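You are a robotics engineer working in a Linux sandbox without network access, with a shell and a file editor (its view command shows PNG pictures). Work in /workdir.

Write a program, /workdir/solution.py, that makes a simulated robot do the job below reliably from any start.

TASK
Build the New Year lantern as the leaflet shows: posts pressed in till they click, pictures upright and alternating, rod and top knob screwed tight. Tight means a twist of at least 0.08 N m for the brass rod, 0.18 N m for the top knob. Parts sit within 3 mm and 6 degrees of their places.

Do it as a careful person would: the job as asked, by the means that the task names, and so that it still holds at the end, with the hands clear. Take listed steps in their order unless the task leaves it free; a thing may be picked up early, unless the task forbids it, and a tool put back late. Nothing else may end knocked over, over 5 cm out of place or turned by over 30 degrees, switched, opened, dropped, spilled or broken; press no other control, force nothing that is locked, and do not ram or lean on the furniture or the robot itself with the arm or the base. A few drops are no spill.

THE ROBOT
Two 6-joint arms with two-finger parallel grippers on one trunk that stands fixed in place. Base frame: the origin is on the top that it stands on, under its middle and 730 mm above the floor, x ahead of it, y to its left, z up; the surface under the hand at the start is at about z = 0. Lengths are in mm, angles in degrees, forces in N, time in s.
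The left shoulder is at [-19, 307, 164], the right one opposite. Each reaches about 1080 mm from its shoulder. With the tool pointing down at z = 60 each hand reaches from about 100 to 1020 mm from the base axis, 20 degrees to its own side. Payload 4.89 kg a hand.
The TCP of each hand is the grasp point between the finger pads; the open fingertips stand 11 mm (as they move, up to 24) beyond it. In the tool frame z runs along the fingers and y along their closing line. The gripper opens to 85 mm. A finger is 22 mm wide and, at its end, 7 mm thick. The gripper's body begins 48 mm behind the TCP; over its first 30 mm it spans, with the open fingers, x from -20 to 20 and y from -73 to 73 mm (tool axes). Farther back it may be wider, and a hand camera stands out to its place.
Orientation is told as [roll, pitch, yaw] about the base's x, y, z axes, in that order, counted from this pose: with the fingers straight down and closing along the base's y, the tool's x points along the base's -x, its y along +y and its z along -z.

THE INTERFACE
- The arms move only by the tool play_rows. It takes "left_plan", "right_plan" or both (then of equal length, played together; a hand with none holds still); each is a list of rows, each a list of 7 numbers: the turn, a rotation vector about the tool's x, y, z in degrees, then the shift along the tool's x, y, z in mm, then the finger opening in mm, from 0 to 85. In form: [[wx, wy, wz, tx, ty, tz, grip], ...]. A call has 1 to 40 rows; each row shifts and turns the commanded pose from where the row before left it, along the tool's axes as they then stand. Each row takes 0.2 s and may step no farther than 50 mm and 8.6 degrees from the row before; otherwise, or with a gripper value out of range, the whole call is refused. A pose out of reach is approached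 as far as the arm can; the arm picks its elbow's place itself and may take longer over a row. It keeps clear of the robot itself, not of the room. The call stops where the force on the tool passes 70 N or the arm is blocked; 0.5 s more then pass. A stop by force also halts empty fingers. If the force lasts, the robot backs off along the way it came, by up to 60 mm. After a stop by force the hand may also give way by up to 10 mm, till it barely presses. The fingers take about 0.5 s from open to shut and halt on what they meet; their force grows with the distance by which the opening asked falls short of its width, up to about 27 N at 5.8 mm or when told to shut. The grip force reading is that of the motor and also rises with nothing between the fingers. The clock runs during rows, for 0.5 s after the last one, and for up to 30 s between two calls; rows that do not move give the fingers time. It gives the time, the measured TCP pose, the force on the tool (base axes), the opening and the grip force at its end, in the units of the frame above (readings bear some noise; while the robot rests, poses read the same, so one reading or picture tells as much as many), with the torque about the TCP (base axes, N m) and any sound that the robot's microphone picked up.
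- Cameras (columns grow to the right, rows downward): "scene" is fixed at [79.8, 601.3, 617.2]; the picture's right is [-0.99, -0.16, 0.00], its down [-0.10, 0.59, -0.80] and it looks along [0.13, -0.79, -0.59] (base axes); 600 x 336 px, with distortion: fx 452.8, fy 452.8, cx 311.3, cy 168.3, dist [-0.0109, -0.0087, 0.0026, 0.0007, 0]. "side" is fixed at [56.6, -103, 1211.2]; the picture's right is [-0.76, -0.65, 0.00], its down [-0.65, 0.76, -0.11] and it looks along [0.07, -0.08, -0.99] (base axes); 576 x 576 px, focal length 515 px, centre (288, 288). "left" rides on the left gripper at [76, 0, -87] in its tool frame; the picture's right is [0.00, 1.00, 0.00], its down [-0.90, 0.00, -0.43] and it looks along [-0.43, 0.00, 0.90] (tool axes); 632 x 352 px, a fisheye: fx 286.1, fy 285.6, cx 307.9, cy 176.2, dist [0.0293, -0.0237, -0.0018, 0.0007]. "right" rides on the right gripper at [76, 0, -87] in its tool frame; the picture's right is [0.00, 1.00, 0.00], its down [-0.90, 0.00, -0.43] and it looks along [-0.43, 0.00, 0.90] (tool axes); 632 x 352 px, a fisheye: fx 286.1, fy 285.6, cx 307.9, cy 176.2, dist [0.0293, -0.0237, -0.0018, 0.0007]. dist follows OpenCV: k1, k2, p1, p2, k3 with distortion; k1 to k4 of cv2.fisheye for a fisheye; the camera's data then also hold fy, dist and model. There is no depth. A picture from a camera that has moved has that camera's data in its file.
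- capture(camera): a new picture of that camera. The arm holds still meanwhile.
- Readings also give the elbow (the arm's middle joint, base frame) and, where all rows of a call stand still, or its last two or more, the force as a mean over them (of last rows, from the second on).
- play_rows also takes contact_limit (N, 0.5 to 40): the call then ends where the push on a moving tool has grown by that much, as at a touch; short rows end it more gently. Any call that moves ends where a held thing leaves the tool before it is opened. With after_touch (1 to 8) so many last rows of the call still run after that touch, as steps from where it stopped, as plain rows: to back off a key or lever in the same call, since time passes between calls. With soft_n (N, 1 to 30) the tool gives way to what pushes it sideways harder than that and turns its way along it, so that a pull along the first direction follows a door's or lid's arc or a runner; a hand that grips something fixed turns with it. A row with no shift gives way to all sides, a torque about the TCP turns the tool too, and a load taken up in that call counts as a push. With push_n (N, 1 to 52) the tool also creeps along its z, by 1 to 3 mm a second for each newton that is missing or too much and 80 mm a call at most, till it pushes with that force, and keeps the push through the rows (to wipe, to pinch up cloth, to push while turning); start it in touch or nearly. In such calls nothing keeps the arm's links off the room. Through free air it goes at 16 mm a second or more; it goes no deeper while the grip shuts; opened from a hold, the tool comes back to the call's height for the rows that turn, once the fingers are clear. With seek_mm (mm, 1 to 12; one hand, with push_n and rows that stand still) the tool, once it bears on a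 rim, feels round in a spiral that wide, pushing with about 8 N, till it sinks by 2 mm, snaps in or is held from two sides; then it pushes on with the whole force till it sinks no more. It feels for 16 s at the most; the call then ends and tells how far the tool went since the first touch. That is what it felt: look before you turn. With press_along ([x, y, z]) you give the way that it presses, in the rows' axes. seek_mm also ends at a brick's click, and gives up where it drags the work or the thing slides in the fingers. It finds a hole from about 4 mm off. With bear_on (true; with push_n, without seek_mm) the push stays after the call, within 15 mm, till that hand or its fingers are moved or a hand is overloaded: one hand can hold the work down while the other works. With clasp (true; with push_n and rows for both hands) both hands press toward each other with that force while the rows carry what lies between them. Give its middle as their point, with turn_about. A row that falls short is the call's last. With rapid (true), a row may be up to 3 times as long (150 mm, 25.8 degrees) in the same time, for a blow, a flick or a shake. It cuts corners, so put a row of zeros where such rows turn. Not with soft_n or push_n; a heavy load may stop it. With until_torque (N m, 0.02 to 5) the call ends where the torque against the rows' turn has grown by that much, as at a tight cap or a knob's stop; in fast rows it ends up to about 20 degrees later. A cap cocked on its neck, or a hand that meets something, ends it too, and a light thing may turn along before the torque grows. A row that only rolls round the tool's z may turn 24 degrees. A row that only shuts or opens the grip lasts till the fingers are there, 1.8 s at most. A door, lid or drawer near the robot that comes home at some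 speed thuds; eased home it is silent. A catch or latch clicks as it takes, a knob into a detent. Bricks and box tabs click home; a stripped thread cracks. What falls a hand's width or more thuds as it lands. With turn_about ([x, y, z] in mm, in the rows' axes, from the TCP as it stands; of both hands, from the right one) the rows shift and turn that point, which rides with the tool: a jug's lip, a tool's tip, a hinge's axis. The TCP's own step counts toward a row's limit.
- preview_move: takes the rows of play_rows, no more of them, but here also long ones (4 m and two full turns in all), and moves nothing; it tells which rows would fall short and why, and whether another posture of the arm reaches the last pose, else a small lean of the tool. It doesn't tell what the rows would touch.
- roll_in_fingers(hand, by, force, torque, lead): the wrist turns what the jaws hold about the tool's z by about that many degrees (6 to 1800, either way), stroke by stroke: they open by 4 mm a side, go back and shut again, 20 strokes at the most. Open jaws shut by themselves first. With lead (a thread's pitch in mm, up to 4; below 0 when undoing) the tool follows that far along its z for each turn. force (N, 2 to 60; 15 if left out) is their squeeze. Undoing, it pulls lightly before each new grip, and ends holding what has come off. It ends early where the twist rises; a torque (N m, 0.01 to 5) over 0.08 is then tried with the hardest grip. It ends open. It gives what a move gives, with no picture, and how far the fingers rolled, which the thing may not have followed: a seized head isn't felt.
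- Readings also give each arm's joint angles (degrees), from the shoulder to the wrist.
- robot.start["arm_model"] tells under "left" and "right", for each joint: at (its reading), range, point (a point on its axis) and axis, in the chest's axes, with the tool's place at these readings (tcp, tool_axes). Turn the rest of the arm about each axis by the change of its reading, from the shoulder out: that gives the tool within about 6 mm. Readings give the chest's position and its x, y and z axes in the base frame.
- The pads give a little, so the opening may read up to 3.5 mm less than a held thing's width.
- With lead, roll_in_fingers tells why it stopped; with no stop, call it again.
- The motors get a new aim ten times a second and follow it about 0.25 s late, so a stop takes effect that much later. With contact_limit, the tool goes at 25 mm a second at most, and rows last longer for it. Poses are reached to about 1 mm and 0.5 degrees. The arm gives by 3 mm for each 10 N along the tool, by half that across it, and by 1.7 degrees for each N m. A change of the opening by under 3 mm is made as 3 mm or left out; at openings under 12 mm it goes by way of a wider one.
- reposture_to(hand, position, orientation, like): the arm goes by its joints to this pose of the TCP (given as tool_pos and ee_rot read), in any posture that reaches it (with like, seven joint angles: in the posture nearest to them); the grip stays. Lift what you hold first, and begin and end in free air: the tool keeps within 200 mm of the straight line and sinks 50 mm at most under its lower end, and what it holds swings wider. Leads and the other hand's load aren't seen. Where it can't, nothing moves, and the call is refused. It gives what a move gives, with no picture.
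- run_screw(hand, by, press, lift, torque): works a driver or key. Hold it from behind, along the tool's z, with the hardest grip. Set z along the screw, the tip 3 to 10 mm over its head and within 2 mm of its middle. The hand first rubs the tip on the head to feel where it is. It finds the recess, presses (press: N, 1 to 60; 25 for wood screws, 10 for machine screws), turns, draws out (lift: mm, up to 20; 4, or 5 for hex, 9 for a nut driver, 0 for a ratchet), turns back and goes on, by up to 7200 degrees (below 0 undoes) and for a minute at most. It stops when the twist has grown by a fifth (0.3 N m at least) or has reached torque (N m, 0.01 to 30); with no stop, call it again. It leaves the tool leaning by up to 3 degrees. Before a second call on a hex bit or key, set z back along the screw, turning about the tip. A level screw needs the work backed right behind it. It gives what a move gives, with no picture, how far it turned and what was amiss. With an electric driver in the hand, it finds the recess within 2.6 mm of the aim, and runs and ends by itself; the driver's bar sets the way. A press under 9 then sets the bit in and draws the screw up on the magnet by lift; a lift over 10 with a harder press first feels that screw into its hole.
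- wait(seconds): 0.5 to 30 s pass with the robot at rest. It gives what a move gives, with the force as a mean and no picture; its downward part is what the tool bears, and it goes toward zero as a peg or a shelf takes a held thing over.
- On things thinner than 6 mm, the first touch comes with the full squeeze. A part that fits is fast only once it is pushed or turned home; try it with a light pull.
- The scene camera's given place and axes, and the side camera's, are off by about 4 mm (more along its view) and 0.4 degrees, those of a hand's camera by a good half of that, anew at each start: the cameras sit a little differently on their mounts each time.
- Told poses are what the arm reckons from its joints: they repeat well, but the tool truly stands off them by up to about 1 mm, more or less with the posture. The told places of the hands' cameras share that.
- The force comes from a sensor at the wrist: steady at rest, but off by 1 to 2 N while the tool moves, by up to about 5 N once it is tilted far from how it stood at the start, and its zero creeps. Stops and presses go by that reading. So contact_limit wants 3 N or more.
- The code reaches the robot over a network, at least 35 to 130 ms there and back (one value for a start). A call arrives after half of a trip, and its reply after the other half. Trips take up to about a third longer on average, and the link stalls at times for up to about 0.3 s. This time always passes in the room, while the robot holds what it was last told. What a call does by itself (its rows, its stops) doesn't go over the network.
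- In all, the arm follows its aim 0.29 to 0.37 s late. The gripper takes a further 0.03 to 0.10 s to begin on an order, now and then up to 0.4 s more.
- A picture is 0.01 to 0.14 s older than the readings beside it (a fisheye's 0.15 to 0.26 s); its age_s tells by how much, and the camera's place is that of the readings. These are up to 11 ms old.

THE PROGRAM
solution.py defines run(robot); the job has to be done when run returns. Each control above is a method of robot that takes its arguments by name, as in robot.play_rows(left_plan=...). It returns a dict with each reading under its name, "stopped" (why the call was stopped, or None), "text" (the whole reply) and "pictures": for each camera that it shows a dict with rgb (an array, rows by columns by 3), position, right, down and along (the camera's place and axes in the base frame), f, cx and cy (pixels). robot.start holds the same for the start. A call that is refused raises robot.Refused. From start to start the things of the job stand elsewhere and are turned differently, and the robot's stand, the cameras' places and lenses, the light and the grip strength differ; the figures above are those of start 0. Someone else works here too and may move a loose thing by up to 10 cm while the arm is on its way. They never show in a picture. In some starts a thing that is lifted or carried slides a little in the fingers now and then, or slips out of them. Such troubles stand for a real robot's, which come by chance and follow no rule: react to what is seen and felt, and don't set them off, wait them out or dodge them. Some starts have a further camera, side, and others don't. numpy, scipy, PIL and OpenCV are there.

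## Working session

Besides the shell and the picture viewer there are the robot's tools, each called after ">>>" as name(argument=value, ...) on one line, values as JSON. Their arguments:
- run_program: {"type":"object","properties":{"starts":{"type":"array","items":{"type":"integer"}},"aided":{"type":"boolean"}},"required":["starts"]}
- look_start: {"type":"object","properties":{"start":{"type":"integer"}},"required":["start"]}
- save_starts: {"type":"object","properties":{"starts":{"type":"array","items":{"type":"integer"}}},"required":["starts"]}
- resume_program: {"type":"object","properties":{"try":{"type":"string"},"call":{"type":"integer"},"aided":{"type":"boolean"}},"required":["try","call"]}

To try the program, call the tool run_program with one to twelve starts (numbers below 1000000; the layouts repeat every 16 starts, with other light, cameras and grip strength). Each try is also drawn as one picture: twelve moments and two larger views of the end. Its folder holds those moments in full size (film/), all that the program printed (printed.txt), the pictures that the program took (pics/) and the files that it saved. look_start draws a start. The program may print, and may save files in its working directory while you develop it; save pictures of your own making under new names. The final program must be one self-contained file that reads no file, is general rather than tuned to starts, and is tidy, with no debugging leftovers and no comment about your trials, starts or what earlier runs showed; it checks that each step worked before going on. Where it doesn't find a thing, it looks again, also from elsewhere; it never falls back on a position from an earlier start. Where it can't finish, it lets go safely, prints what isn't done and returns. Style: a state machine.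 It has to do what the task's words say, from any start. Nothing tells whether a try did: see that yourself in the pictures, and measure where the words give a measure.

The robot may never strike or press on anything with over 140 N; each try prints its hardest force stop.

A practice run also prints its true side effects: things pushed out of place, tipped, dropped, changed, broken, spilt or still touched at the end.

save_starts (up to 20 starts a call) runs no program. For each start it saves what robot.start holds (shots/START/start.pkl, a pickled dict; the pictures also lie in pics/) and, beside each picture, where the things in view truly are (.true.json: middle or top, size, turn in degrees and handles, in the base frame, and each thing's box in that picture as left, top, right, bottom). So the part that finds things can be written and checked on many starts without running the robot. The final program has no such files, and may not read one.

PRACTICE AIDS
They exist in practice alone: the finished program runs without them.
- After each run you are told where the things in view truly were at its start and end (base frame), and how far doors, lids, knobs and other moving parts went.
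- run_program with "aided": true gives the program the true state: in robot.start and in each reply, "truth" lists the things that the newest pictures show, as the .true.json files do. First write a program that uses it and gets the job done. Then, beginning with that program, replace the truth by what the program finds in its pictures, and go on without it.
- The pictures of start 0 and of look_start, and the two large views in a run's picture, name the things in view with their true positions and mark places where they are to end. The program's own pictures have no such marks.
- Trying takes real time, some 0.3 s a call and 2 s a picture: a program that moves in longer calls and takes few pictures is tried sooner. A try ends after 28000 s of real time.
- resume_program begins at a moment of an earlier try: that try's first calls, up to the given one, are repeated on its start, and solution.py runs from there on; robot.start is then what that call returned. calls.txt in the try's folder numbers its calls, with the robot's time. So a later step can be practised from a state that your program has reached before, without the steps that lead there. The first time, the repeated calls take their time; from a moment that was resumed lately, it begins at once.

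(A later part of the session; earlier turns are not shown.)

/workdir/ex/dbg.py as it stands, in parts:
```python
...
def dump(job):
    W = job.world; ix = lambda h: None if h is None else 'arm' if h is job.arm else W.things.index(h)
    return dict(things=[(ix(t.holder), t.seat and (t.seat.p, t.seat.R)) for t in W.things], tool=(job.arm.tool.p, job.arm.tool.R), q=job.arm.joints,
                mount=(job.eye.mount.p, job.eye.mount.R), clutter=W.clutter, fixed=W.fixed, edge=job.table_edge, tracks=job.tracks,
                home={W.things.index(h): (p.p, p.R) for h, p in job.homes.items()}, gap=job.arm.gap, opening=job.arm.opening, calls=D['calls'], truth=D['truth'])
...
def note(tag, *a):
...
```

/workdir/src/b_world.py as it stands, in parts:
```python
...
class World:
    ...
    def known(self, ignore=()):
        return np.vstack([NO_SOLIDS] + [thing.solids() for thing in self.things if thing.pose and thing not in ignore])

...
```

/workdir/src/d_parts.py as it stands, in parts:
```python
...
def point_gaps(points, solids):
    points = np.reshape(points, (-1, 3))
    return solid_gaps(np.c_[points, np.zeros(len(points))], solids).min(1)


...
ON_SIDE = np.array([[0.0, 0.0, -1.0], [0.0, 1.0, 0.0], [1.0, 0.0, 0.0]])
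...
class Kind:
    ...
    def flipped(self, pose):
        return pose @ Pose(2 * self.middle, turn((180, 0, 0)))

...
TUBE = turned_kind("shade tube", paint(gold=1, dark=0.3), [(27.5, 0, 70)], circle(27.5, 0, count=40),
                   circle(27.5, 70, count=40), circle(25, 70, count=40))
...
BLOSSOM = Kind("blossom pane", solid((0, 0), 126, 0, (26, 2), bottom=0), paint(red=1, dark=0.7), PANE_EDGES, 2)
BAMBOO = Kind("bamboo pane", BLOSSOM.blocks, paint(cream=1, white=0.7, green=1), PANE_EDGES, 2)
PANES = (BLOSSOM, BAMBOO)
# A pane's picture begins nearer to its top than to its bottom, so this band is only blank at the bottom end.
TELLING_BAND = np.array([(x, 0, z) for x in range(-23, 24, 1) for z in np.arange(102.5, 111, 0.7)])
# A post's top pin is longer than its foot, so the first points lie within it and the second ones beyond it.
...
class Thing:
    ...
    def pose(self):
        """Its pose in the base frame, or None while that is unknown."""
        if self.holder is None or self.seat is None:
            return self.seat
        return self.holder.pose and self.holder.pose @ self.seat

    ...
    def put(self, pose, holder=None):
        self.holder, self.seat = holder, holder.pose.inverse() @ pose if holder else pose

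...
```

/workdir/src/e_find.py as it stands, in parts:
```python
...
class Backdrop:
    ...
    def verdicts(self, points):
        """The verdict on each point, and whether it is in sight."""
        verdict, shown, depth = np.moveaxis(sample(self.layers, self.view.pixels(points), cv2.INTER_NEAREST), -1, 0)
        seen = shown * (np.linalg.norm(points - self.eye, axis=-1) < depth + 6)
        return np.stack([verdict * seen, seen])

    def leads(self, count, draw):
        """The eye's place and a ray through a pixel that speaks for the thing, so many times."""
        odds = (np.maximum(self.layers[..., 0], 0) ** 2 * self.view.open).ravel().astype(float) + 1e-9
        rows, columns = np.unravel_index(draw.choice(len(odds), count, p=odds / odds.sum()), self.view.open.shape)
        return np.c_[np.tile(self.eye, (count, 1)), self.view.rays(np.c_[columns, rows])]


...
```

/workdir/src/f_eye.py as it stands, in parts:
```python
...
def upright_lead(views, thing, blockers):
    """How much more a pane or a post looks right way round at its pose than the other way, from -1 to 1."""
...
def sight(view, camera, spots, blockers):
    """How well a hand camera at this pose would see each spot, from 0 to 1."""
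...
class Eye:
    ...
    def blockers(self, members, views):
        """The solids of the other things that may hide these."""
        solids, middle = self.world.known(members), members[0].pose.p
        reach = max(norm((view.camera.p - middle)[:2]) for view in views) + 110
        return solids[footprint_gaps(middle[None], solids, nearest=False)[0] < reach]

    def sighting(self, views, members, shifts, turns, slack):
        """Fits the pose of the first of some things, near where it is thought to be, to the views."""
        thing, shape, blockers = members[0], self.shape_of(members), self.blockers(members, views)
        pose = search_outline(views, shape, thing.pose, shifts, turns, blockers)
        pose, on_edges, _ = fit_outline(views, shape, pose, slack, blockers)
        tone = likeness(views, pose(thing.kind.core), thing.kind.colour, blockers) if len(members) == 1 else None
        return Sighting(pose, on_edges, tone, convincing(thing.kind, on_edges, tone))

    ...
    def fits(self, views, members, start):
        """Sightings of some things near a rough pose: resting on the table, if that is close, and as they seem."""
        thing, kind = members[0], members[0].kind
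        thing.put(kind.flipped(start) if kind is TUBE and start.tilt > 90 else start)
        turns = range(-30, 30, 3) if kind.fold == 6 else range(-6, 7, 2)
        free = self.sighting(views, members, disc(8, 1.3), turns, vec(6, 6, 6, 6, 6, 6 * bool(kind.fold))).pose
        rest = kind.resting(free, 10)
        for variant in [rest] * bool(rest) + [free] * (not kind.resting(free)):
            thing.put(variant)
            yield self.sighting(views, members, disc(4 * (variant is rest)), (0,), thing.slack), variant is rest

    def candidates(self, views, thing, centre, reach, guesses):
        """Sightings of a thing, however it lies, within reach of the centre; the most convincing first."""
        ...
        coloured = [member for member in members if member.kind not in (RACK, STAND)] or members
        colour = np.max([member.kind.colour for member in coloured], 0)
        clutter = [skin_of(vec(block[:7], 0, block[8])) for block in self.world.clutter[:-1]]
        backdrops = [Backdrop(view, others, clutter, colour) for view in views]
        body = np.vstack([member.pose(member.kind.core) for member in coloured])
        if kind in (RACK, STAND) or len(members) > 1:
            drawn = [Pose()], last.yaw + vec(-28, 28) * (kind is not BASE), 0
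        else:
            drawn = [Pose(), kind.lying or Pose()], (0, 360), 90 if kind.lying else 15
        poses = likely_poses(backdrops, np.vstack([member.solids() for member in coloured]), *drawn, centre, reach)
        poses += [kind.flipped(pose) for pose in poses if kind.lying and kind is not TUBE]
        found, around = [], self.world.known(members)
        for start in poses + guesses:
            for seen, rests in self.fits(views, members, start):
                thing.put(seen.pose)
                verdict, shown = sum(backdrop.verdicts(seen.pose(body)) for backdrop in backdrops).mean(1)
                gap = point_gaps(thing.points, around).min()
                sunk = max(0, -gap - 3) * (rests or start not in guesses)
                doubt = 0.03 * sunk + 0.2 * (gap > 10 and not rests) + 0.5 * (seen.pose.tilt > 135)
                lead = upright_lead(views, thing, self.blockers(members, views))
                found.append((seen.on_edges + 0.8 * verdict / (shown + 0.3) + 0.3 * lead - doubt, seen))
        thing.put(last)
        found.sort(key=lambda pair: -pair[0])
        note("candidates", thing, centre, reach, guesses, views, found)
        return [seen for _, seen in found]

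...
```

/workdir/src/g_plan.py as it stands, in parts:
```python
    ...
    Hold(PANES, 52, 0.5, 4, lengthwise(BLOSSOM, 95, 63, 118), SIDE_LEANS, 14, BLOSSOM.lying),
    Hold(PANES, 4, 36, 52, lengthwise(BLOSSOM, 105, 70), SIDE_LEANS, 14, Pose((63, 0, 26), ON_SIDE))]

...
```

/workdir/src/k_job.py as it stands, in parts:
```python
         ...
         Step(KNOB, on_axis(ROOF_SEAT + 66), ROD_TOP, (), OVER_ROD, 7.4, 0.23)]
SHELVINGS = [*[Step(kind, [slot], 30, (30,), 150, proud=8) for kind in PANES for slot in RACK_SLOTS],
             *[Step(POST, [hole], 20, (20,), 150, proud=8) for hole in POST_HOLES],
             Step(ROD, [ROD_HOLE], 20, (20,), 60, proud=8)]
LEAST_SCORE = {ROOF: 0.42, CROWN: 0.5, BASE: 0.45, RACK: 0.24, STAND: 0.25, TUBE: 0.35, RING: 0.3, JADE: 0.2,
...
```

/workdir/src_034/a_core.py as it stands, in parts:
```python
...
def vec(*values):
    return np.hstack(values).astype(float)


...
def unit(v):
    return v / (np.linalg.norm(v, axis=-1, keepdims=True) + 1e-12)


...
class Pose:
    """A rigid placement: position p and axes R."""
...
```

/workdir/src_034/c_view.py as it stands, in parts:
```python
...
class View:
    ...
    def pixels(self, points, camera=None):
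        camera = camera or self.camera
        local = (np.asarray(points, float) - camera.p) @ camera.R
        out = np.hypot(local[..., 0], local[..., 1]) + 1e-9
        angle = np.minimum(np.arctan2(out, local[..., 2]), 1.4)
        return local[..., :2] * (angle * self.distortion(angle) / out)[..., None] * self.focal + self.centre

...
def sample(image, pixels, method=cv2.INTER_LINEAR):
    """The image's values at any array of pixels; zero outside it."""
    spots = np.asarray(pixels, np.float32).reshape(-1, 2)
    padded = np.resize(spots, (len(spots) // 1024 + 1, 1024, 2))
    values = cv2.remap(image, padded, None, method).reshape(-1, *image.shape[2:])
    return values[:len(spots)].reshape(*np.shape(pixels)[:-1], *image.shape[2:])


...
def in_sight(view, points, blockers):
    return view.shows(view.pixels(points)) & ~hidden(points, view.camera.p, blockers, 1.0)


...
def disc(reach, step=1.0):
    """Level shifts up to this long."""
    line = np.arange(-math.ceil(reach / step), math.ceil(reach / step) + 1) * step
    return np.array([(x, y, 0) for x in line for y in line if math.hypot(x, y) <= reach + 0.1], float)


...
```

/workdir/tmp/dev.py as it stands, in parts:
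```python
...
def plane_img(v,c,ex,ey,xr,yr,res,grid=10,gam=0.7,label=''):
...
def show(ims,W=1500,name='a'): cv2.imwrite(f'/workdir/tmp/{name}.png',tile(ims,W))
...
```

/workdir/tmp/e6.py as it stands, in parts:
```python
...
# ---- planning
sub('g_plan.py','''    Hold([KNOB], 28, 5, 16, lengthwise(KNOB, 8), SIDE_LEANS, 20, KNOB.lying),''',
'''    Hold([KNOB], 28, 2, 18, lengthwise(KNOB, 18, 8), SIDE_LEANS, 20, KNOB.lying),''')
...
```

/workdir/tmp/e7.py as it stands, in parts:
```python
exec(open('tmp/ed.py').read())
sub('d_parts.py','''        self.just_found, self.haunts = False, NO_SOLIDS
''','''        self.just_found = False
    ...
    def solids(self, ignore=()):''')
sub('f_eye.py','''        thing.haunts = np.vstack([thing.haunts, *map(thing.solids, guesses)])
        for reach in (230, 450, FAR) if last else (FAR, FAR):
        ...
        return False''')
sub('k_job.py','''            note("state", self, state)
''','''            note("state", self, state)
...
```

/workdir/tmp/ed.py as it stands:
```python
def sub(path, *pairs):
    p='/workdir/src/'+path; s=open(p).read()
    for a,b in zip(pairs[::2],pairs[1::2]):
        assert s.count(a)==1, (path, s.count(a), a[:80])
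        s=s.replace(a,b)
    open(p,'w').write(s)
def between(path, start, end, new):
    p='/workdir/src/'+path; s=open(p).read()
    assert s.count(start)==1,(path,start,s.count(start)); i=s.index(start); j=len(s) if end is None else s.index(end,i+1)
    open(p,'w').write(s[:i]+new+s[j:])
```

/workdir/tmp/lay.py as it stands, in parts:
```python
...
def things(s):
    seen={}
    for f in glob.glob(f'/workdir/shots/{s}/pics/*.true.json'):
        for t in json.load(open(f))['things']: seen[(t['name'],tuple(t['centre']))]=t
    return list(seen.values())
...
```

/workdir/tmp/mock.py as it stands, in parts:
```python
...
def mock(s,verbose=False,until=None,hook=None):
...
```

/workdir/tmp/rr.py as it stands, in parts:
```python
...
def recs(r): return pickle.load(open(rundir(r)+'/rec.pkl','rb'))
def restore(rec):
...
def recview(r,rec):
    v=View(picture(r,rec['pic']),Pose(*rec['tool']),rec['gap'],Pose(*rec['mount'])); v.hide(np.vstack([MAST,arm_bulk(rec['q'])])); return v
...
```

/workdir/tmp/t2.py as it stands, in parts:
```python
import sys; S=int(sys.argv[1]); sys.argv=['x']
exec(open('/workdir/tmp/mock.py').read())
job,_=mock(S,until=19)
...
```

View /workdir/tmp/a.png

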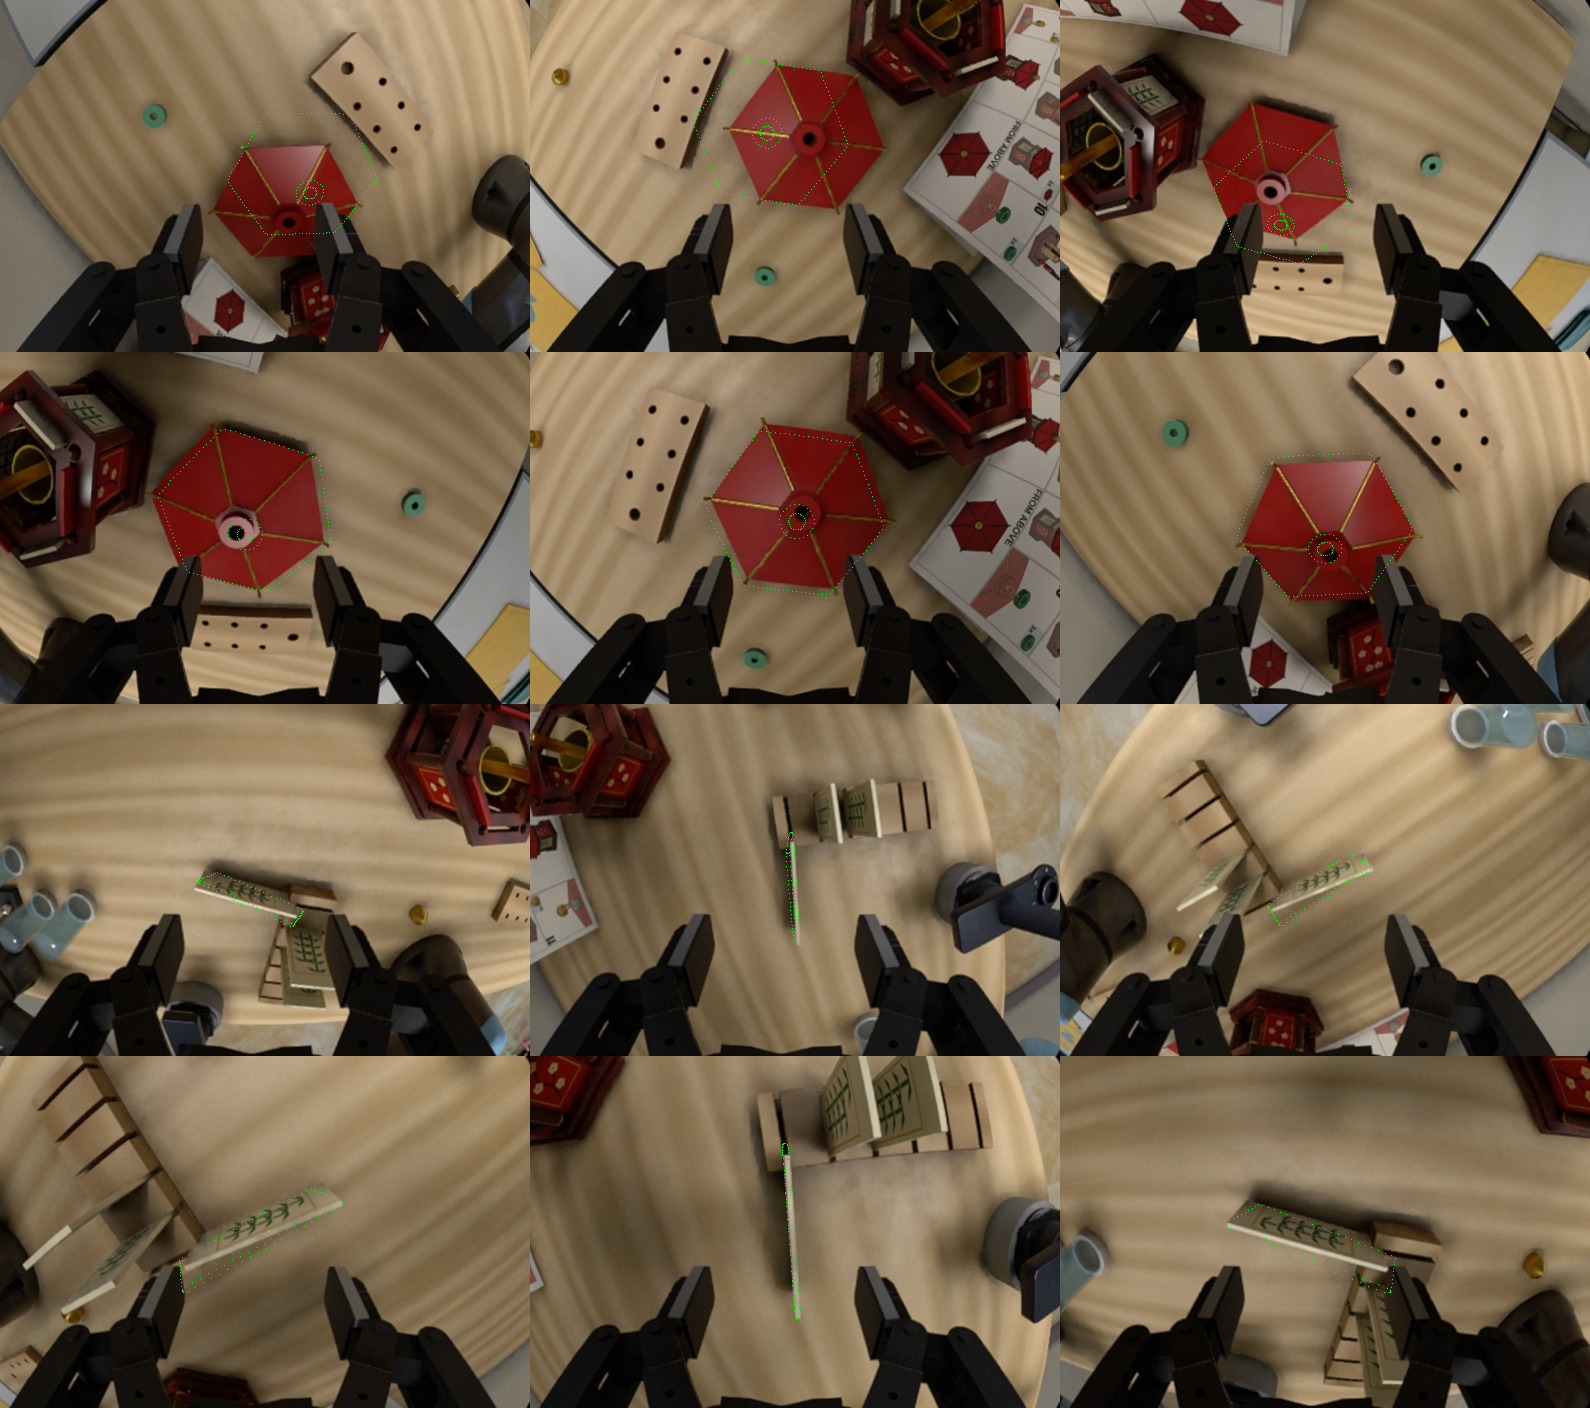

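```bash
cd /workdir; cat > tmp/e8.py <<'E'
exec(open('tmp/ed.py').read())
sub('d_parts.py','''PANES = (BLOSSOM, BAMBOO)
''','''PANES = (BLOSSOM, BAMBOO)
ON_EDGE = Pose((63, 0, 26), ON_SIDE)
''')
sub('g_plan.py','Pose((63, 0, 26), ON_SIDE))]','ON_EDGE)]')
sub('f_eye.py','''            drawn = [Pose(), kind.lying or Pose()], (0, 360), 90 if kind.lying else 15
''','''            drawn = [Pose(), kind.lying or Pose()] + [ON_EDGE] * (kind in PANES), (0, 360), 90 if kind.lying else 15
''','''        turns = range(-30, 30, 3) if kind.fold == 6 else range(-6, 7, 2)
        free = self.sighting(views, members, disc(8, 1.3), turns, vec(6, 6, 6, 6, 6, 6 * bool(kind.fold))).pose
''','''        turns = range(-30, 30, 3) if kind.fold == 6 else range(-6, 7, 2)
        shifts = disc(0.45 * kind.radius, 2.5) if kind.radius > 60 else disc(8, 1.3)
        free = self.sighting(views, members, shifts, turns, vec(6, 6, 6, 6, 6, 6 * bool(kind.fold))).pose
''')
sub('k_job.py','(30,), 150, proud=8)','(30,), 150, proud=25)','(20,), 150, proud=8)','(20,), 150, proud=25)','(20,), 60, proud=8)','(20,), 60, proud=25)','-12 < z','-25 < z')
E
python tmp/e8.py; export OMP_NUM_THREADS=1; (python tmp/cands.py 1 6:443:449:455:465 8:360:366 > tmp/o1.txt 2>&1 & python tmp/cands.py 13:321:446 14:57:63:140 > tmp/o2.txt 2>&1; wait); cat tmp/o1.txt tmp/o2.txt | cut -c1-170
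```

```text
1:310 bamboo  R230 old[d1 t87/93 y-27] 1.32 q0.90 d1 t93/93 y7 | 1.32 q0.90 d1 t87/93 y7 | 1.04 q0.66 d25 t90/93 y-31 2s
1:316 bamboo  R40 old[d44 t159/93 y-2] 1.26 q0.88 d1 t87/93 y6 | 0.85 q0.61 d20 t88/93 y13 | 0.80 q0.63 d20 t93/93 y6 2s
1:330 bamboo  R230 old[d7 t73/93 y-3] 1.34 q0.94 d2 t88/93 y8 | 1.26 q0.94 d2 t92/93 y9 | 1.06 q0.62 d7 t87/93 y6 2s
1:336 bamboo  R40 old[d17 t87/93 y8] 1.21 q0.94 d1 t87/93 y8 | 1.18 q0.94 d1 t93/93 y8 | 1.00 q0.54 d23 t89/93 y-54 2s
6:443 roof R230 old[d23 t0/0 y0] 1.43 q0.92 d1 t0/0 y0 | 1.43 q0.92 d1 t0/0 y0 | 1.43 q0.92 d1 t0/0 y0 8s
6:449 roof R40 old[d31 t0/0 y0] 1.45 q0.93 d0 t0/0 y0 | 1.45 q0.93 d0 t0/0 y0 | 1.43 q0.92 d0 t0/0 y0 9s
6:455 roof R40 old[d24 t0/0 y1] 1.45 q0.93 d1 t0/0 y0 | 1.45 q0.93 d1 t0/0 y0 | 1.44 q0.93 d1 t0/0 y0 8s
6:465 roof R450 old[d1 t0/0 y0] 1.44 q0.84 d1 t0/0 y0 | 1.44 q0.84 d1 t0/0 y0 | 1.44 q0.84 d1 t0/0 y0 20s
8:360 rack R230 old[?] 0.86 q0.52 ? | 0.86 q0.52 ? 2s
8:366 rack R40 old[?] 0.87 q0.51 ? | 0.87 q0.51 ? | 0.87 q0.51 ? 3s
13:321 crown R230 old[d1 t0/0 y-0] 1.36 q0.80 d1 t0/0 y-0 | 1.36 q0.80 d1 t0/0 y-0 | 1.36 q0.80 d1 t0/0 y-0 14s
13:446 roof R230 old[d0 t0/0 y-0] 1.38 q0.93 d0 t0/0 y-0 | 1.37 q0.93 d0 t0/0 y-0 | 1.37 q0.93 d0 t0/0 y-0 8s
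14:57 base R230 old[d3 t0/0 y1] 0.92 q0.39 d3 t0/0 y1 | 0.90 q0.37 d3 t0/0 y1 | 0.89 q0.37 d3 t0/0 y1 11s
14:63 base R40 old[d3 t0/0 y-1] 0.97 q0.47 d4 t0/0 y-0 | 0.97 q0.47 d4 t0/0 y-0 | 0.96 q0.47 d4 t0/0 y-0 14s
14:140 base R230 old[d1 t0/0 y-20] 1.44 q0.85 d1 t0/0 y0 | 1.44 q0.85 d1 t0/0 y0 4s
```

```bash
cd /workdir; cat > tmp/pv.py <<'E'
import sys
args=sys.argv[1:]; sys.argv=['x']
exec(open('/workdir/tmp/rr.py').read())
ims=[]
for a in args:
    r,*ns=a.split(':'); r=r if '_' in r else '034_start'+r
    for x in [x for x in recs(r) if x['state']=='cand' and x['calls'] in map(int,ns)]:
        job=restore(x); th=job.world.things[x['what']]
        views=[recview(r,v) for v in x['views']]
        best=job.eye.candidates(views,th,x['centre'],x['reach'],[Pose(*g) for g in x['guesses']])[0]; P=best.pose
        for v in views[:3]:
            side=P.R[:,1]@unit(v.camera.p-P(th.kind.middle))
            if abs(side)>0.15: ims.append(plane_img(v,P((0,math.copysign(2,side),0)),P.R[:,0],P.R[:,2],(-30,30),(-5,131),0.33,label=f"{x['calls']} {side:.2f} t{P.tilt:.0f}"))
show(ims,1600)
E
python tmp/pv.py 1:310:316:336 6:296:379 8:407
```

```text
(no output)
```

View /workdir/tmp/a.png

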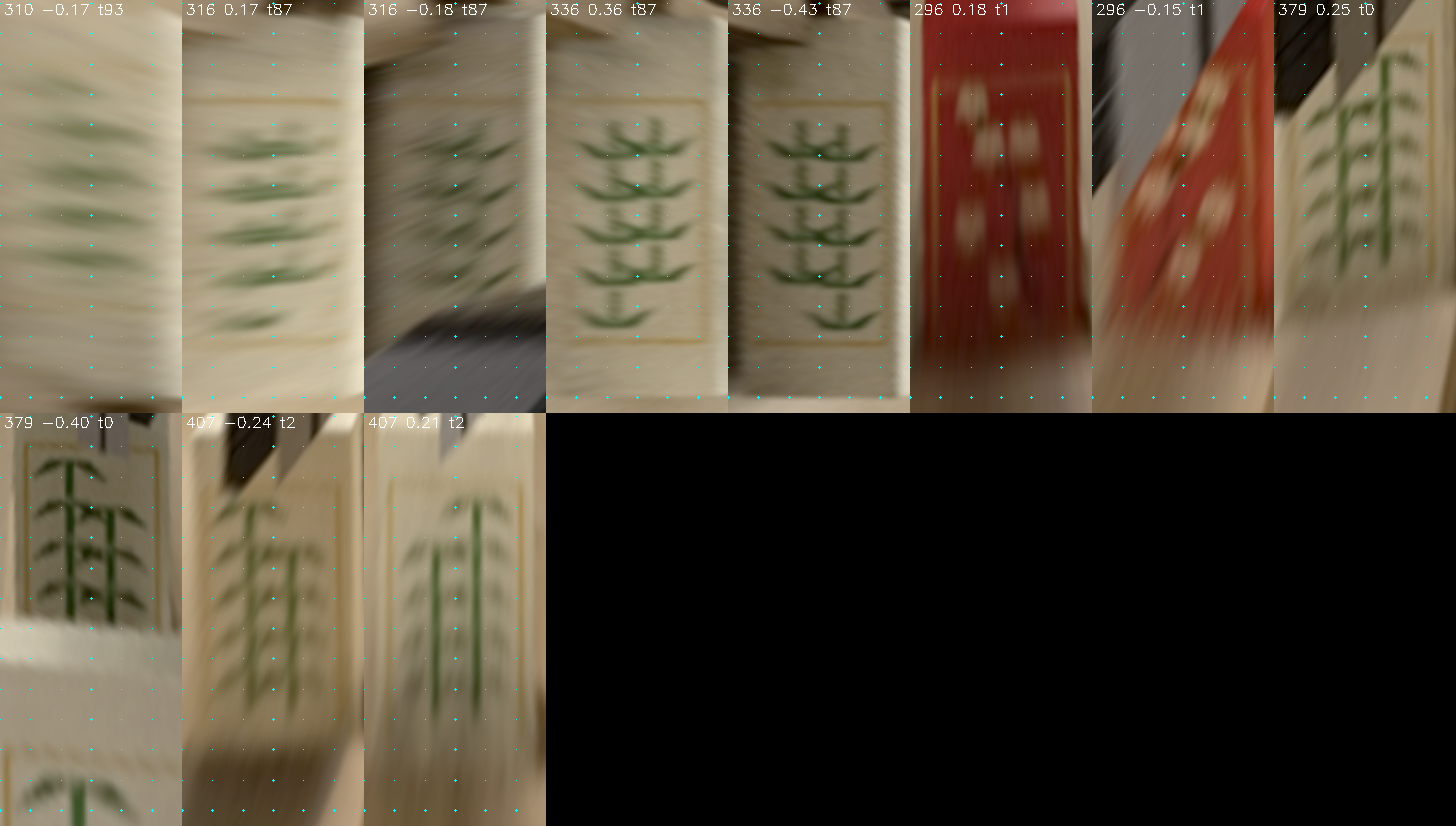

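```bash
cd /workdir; cat > tmp/e9.py <<'E'
exec(open('tmp/ed.py').read())
between('d_parts.py',"# A pane's picture begins","# A post's top pin",'''# A pane's picture lies nearer to its top than to its bottom: it fills the last rows of these points, not the first.
PANE_FACE = np.array([(x, 0, z) for z in range(23, 104) for x in range(-19, 20, 2)], float)
''')
between('f_eye.py','''    if thing.kind not in PANES:
        return 0.0''','def sight(','''    leads, weights = [0.0], [0.03]
    for view in views if thing.kind in PANES else ():
        side = thing.pose.R[:, 1] @ unit(view.camera.p - thing.pose(thing.kind.middle))
        points = thing.pose(PANE_FACE + (0, math.copysign(2, side), 0))
        seen, heights = in_sight(view, points, blockers), PANE_FACE[:, 2]
        if abs(side) > 0.15 and seen.mean() > 0.4:
            red, green, _ = sample(view.tones, view.pixels(points)).T + 0.05
            paint_on = np.maximum(green / red - np.median((green / red)[seen]), 0)
            paint_on /= paint_on[seen].mean() + 1e-4
            top, bottom = (np.mean(vec(paint_on[seen & end], [0.4] * 20)) for end in (heights > 92, heights < 34))
            leads.append(np.clip(1.5 * (top - bottom), -1, 1))
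            weights.append(abs(side) * seen.mean() ** 2)
    return float(np.average(leads, weights=weights))


''')
E
python tmp/e9.py; cat > tmp/pl.py <<'E'
import sys
args=sys.argv[1:]; sys.argv=['x']
exec(open('/workdir/tmp/rr.py').read())
for a in args:
    r,*ns=a.split(':'); r=r if '_' in r else '034_start'+r
    for x in [x for x in recs(r) if x['state']=='cand' and x['calls'] in map(int,ns)]:
        job=restore(x); th=job.world.things[x['what']]
        views=[recview(r,v) for v in x['views']]
        best=job.eye.candidates(views,th,x['centre'],x['reach'],[Pose(*g) for g in x['guesses']])[0]; th.put(best.pose); B=job.eye.blockers([th],views)
        print(r,x['calls'],th.kind.name,'tilt %.0f'%best.pose.tilt,'lead %.2f'%upright_lead(views,th,B),np.round([upright_lead([v],th,B) for v in views],2))
E
python tmp/pl.py 1:310:316:330:336 6:290:296:373:379 8:401:407:421:427 5:206:212:296 15:199:207; for s in 14 15; do grep -c "cand b" runs/034_start$s/printed.txt; done
```

```text
034_start1 310 bamboo pane tilt 93 lead 0.10 [0.  0.1 0. ]
034_start1 316 bamboo pane tilt 87 lead -0.36 [ 0.   -0.44 -0.19]
034_start1 330 bamboo pane tilt 92 lead 0.65 [0.59 0.   0.68]
034_start1 336 bamboo pane tilt 93 lead 0.76 [0.7  0.   0.76]
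034_start6 290 blossom pane tilt 0 lead 0.83 [0.   0.83 0.  ]
034_start6 296 blossom pane tilt 1 lead 0.75 [0.   0.65 0.74]
034_start6 373 bamboo pane tilt 0 lead 0.54 [0.   0.54 0.  ]
034_start6 379 bamboo pane tilt 0 lead 0.86 [0.81 0.   0.7 ]
034_start8 401 bamboo pane tilt 1 lead 0.80 [0.  0.8 0. ]
034_start8 407 bamboo pane tilt 2 lead 0.50 [0.04 0.85 0.  ]
034_start8 421 bamboo pane tilt 3 lead 0.72 [0.74 0.   0.56]
034_start8 427 bamboo pane tilt 3 lead 0.88 [0.68 0.   0.94]
034_start5 206 post tilt 1 lead 0.50 [0.  0.5 0. ]
034_start5 212 post tilt 0 lead -0.10 [-0.24  0.44 -0.5 ]
034_start5 296 post tilt 74 lead 0.95 [0.5  0.86 1.  ]
034_start15 199 post tilt 90 lead 1.00 [0.5 1.  1. ]
034_start15 207 post tilt 90 lead 1.00 [1.  1.  0.5]
52
0
```

```bash
cd /workdir; cat > tmp/e10.py <<'E'
exec(open('tmp/ed.py').read())
between('f_eye.py','''        poses += [kind.flipped(pose)''','''        note("candidates"''','''        around = self.world.known(members)

        def rated(start):
            for seen, rests in self.fits(views, members, start):
                thing.put(seen.pose)
                verdict, shown = sum(backdrop.verdicts(seen.pose(body)) for backdrop in backdrops).mean(1)
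                gap = point_gaps(thing.points, around).min()
                sunk = max(0, -gap - 3) * (rests or start not in guesses)
                doubt = 0.03 * sunk + 0.2 * (gap > 10 and not rests) + 0.5 * (seen.pose.tilt > 135)
                lead = upright_lead(views, thing, self.blockers(members, views))
                yield seen.on_edges + 0.8 * verdict / (shown + 0.3) + 0.3 * lead - doubt, seen

        found = sorted((pair for start in poses + guesses for pair in rated(start)), key=lambda pair: -pair[0])
        if kind.lying and kind is not TUBE:
            found += [pair for _, seen in found[:4] for pair in rated(kind.flipped(seen.pose))]
        found.sort(key=lambda pair: -pair[0])
        thing.put(last)
''')
E
python tmp/e10.py; export OMP_NUM_THREADS=1; (python tmp/cands.py 1 0 5:206:212:296:302 > tmp/o1.txt 2>&1 & python tmp/cands.py 15:199:207 11:76:82 8:401:407 > tmp/o2.txt 2>&1; wait); cat tmp/o1.txt tmp/o2.txt | cut -c1-170; cat tmp/mock.py
```

```text
1:310 bamboo  R230 old[d1 t87/93 y-27] 1.35 q0.90 d1 t93/93 y7 | 1.34 q0.90 d1 t93/93 y7 | 1.29 q0.66 d25 t90/93 y62 2s
1:316 bamboo  R40 old[d44 t159/93 y-2] 1.23 q0.87 d1 t93/93 y6 | 1.15 q0.88 d1 t87/93 y6 | 1.06 q0.61 d21 t93/93 y5 2s
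1:330 bamboo  R230 old[d7 t73/93 y-3] 1.50 q0.94 d2 t92/93 y9 | 1.49 q0.94 d2 t92/93 y9 | 1.10 q0.94 d2 t88/93 y8 2s
1:336 bamboo  R40 old[d17 t87/93 y8] 1.42 q0.94 d1 t93/93 y8 | 1.42 q0.94 d1 t93/93 y8 | 1.21 q0.70 d20 t93/93 y7 2s
0:421 top kno R230 old[?] 1.08 q0.54 ? | 0.96 q0.45 ? | 0.93 q0.60 ? 1s
0:427 top kno R40 old[?] 1.20 q0.55 ? | 1.19 q0.54 ? | 1.05 q0.65 ? 2s
5:206 post R230 old[d14 t179/1] 1.17 q0.78 d7 t1/1 | 0.96 q0.75 d11 t0/1 | 0.95 q0.74 d11 t0/1 2s
5:212 post R40 old[d13 t179/1] 0.95 q0.77 d16 t0/1 | 0.94 q0.77 d1 t1/1 | 0.80 q0.77 d11 t0/1 1s
5:296 post R230 old[d15 t90/73] 1.33 q0.80 d1 t74/73 | 0.85 q0.62 d9 t86/73 | 0.81 q0.70 d12 t92/73 2s
5:302 post R40 old[d2 t74/73] 1.44 q0.75 d3 t76/73 | 1.43 q0.79 d2 t74/73 | 1.19 q0.63 d9 t83/73 2s
15:199 post R230 old[d166 t90/0] 1.62 q0.82 d166 t90/0 | 1.62 q0.82 d166 t90/0 | 1.24 q0.69 d166 t90/0 2s
15:207 post R40 old[d166 t90/0] 1.56 q0.75 d166 t90/0 | 1.56 q0.74 d166 t90/0 | 1.56 q0.74 d166 t90/0 2s
11:76 rod R230 old[d5 t0/0] 1.14 q0.88 d5 t0/0 | 1.14 q0.88 d5 t0/0 | 1.12 q0.87 d5 t0/0 1s
11:82 rod R40 old[d7 t180/0] 1.25 q0.84 d5 t0/0 | 1.25 q0.83 d5 t0/0 | 1.25 q0.82 d5 t0/0 1s
8:401 bamboo  R230 old[d8 t169/2 y10] 1.38 q0.84 d2 t1/2 y-4 | 1.21 q0.81 d6 t0/2 y-4 | 1.21 q0.81 d6 t0/2 y-4 2s
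8:407 bamboo  R40 old[d2 t178/2 y0] 1.44 q0.85 d2 t2/2 y0 | 1.44 q0.85 d2 t2/2 y0 | 1.32 q0.88 d2 t2/2 y0 2s
exec(open('/workdir/tmp/off.py').read())
import traceback
class Mock:
    Refused=KeyError
    def __init__(s,job,q,ql):
        s.job=job; s.q=vec(q); s.tool=tool_at(s.q); s.ql=ql; s.gap=85.; s.t=0; s.calls=0; s.start=job.arm.robot.start; s.width=0; s.worst=vec(99,99,99)
    def reply(s,stopped=None,text=''):
        e=Rotation.from_matrix(s.tool.R@TOOL_DOWN).as_euler('xyz',degrees=True)
        return {'right_tool_pos':s.tool.p,'right_ee_rot':e,'right_joint angles':s.q,'left_joint angles':s.ql,'right_finger_gap':s.gap,'right_contact_force':[0,0,0],'stopped':stopped,'text':text,'t':s.t}
    def play_rows(s,right_plan,**o):
        s.calls+=1; s.t+=0.5
        for r in right_plan:
            assert norm(r[:3])<=8.6 and norm(r[3:6])<=50,r
            s.tool=s.tool@Pose(r[3:6],turn(r[:3])); s.t+=0.2; q=joints_for(s.tool)
            if q is None: print('   !! unreachable',np.round(s.tool.p))
            else: s.q=q
            if r[6]>s.width: s.width=0
            s.gap=max(r[6],s.width)
        return s.reply(text='heard: snap' if 'contact_limit' in o else '')
    def roll_in_fingers(s,**k):
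        s.gap=s.width+8; s.tool=s.tool-8*UP; s.q=joints_for(s.tool); return s.reply('the twist rose to the torque asked for')
def mocked(s):
    job,P=stock(s); m=Mock(job,vec(np.clip(P[0]['q'][0],-160,40),P[-1]['q'][1:]*0+(-5,0,80,75,90,0)),P[-1]['ql']); job.arm.robot=m; job.arm.reply=m.reply(); job.arm.aim=job.arm.tool
    job.eye.snap=lambda *a:1
    job.eye.measure=lambda *a,**k:True
    job.eye.calibrate=lambda base: job.eye.look_about(base.pose((0, 0, BASE_TOP)), 190, ((0, 1, 0), (80, 1.6, 0), (160, 1, -20), (240, 1, 0), (240, 1.2, -55), (300, 1.05, 25), (40, 1.2, -50)))
    f0=job.arm.set_fingers; c0=job.hand.close_on
    def close_on(thing,grip,way): m.next=grip.width; c0(thing,grip,way)
    def set_fingers(o):
        if getattr(m,'next',0): m.width,m.next=m.next,0
        f0(o)
    job.hand.gauge=lambda p:None; job.hand.close_on=close_on; job.arm.set_fingers=set_fingers
    return job,m
def mock(s,verbose=False,until=None,hook=None):
    job,m=mocked(s)
    state=job.clear_rack; t0=time.process_time(); out=[]; LOG.clear(); base0=job.base.pose; rack0=job.rack.pose; n=0; img=None
    while state and n<400:
        n+=1; t=time.process_time(); name=state.__name__; verbose and print(name,flush=True); r0=job.rack.pose; s0=job.stand.pose
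        try: state=state()
        except Trouble as e:
            out.append(f'TROUBLE in {name}: {e}')
            if verbose: traceback.print_exc()
            break
        dt=time.process_time()-t
        if state==job.fetch:
            e=job.errand; out.append(f'{e.part.kind.name[:2]}{e.move.merit*10:.0f}' if e.place.holder is job.base else f'PARK:{e.part.kind.name[:4]}>{e.place.holder.kind.name if e.place.holder else "table"}{e.move.merit*10:.0f}')
        if job.rack.pose is not r0: out.append(f'rack{np.round(job.rack.pose.gap_to(rack0))}')
        if job.stand.pose is not s0: out.append(f'stand')
        if name=='calibrate': out.append(f'base{np.round(job.base.pose.gap_to(base0))}'); img=mapimg(job,str(s))
        if dt>8: out.append(f'({name} {dt:.0f}s)')
        if hook: state=hook(job,state,m,out) or state
        if until and job.built>=until: break
    if job.astray(): out.append('ASTRAY')
    print(s,f'cpu {time.process_time()-t0:.0f} robot {m.t:.0f} calls {m.calls}',' '.join(out),flush=True)
    return job,(img if img is not None else mapimg(job,str(s)))
if sys.argv[1:] and sys.argv[0].endswith('mock.py'):
    for s in map(int,sys.argv[1:]): cv2.imwrite(f'/workdir/tmp/map{s}.png',mock(s)[1])
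```

```bash
cd /workdir; cat > tmp/snap.py <<'E'
import sys
args=sys.argv[1:]; sys.argv=['x']
exec(open('/workdir/tmp/mock.py').read())
def dumpjob(job,m):
    W=job.world; ix=lambda h: None if h is None else W.things.index(h)
    return dict(things=[(ix(t.holder),t.seat and (t.seat.p,t.seat.R)) for t in W.things],q=m.q.copy(),tracks=job.tracks,homes={W.things.index(h):(p.p,p.R) for h,p in job.homes.items()},built=job.built,
                part=W.things.index(job.errand.part))
for s in map(int,args):
    S={}
    def hook(job,state,m,out):
        if state==job.fetch and job.errand.place.holder is job.base: S[job.built]=dumpjob(job,m)
    mock(s,hook=hook); pickle.dump(S,open(f'/workdir/tmp/snap{s}.pkl','wb'))
E
export OMP_NUM_THREADS=1 OPENBLAS_NUM_THREADS=1; echo 0 1 2 3 4 5 6 7 | tr ' ' '\n' | timeout 560 xargs -P2 -n1 python tmp/snap.py 2>&1 | cut -c1-330
```

```text
0 cpu 74 robot 841 calls 273 PARK:base>table12 (place_base 23s) base[586. 120.] PARK:rod>table12 ro12 li13 sh13 po12 po11 po12 po12 po10 po12 cr12 bl12 bl12 bl12 ba13 ba13 ba12 PARK:roof>table13 (next_step 11s) ro13 ja12 PARK:top >table12 to13
1 cpu 74 robot 721 calls 245 rack[40. 80.] (place_base 27s) base[0. 0.] ro13 li13 sh13 po12 po13 po12 po13 po13 po12 cr12 bl12 bl13 bl12 ba13 ba13 ba12 ro13 ja13 PARK:top >table10 (next_step 9s) to13 rack[12. 10.]
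2 cpu 60 robot 677 calls 232 PARK:base>table13 (place_base 27s) base[ 65. 120.] ro13 li13 sh13 po12 po13 po12 po13 po13 po13 cr12 bl13 bl13 bl12 ba13 ba12 ba12 ro13 ja12 to13
3 cpu 109 robot 702 calls 239 rack[16. 10.] PARK:base>table12 (place_base 79s) base[139. 120.] ro13 li13 sh6 po12 po12 po13 po13 po13 po12 cr11 bl12 bl12 bl12 ba13 ba13 ba12 ro13 ja13 to13
4 cpu 60 robot 691 calls 240 PARK:base>table11 (place_base 26s) base[167. 120.] ro12 li13 sh13 po12 po12 po13 po13 po13 po12 cr12 bl13 bl13 bl12 ba13 ba13 ba12 ro13 ja13 PARK:top >table11 to13
5 cpu 67 robot 711 calls 244 rack[96. 10.] PARK:base>table13 (place_base 28s) base[114. 120.] ro13 li13 sh11 po9 po13 po12 po13 po13 po13 cr12 bl13 bl13 bl12 ba13 ba13 ba12 ro13 ja13 to13 rack[17. 10.]
6 cpu 65 robot 702 calls 243 rack[96.  0.] PARK:base>table12 (place_base 26s) base[125. 120.] ro13 li13 sh11 po9 po13 po12 po13 po13 po12 cr12 bl13 bl12 bl12 ba13 ba13 ba12 ro13 ja13 to13 rack[16.  0.]
7 cpu 79 robot 896 calls 289 PARK:base>table13 (place_base 20s) base[517.  60.] PARK:rod>table12 PARK:rod>table12 ro12 stand li13 sh13 po12 po13 po12 po13 po13 po13 cr12 bl13 bl13 bl12 ba13 ba13 ba12 ro13 PARK:jade>table9 (next_step 15s) ja13 to13 stand
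```

```bash
cd /workdir; ls; wc -l src/*.py; cat mkr.sh; cat ex/sab.py; cat pr.sh
```

```text
__pycache__
ex
lib0.py
mk.sh
mk2.sh
mk3.sh
mkr.sh
pics
pr.sh
runs
shots
solution.py
src
src_032
src_034
src_old
start0
tmp
   212 src/a_core.py
   307 src/b_world.py
   273 src/c_view.py
   194 src/d_parts.py
   155 src/e_find.py
   302 src/f_eye.py
   291 src/g_plan.py
   177 src/h_hand.py
   556 src/k_job.py
  2467 total
#!/bin/bash
# mkr.sh [extra-file]
cat src/[a-z]_*.py ex/dbg.py $1 > solution.py
python -m py_compile solution.py; date
SABOTAGE = {5: {('post', 2): 0.05, ('post', 6): 0.5}, 6: {('blossom pane', 1): 0.05, ('bamboo pane', 2): 0.4}, 11: {('rod', 1): 0.05, ('top knob', 1): 0.2},
            13: {('light ring', 1): 0.15, ('shade tube', 1): 0.1, ('crown', 1): 0.15, ('roof', 1): 0.1, ('jade ring', 1): 0.2},
            14: {('post', 1): 0.15, ('blossom pane', 3): 0.15}, 15: {('post', 4): 0.95, ('bamboo pane', 3): 0.95}}
#!/bin/bash
d=$(ls -d runs/* | tail -1); [ -n "$1" ] && d=$(ls -d runs/$1* | tail -1); [ -d "runs/$1" ] && d=runs/$1
sed -E "s/stopped in row ([0-9]*) .right hand.: the force on the tool changed by as much as was asked; the commanded pose now lies on the row.s line, as far along as the tool got/LIM\\1/g" $d/printed.txt | cut -c1-${2:-260}; echo $d; tail -1 $d/calls.txt
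```

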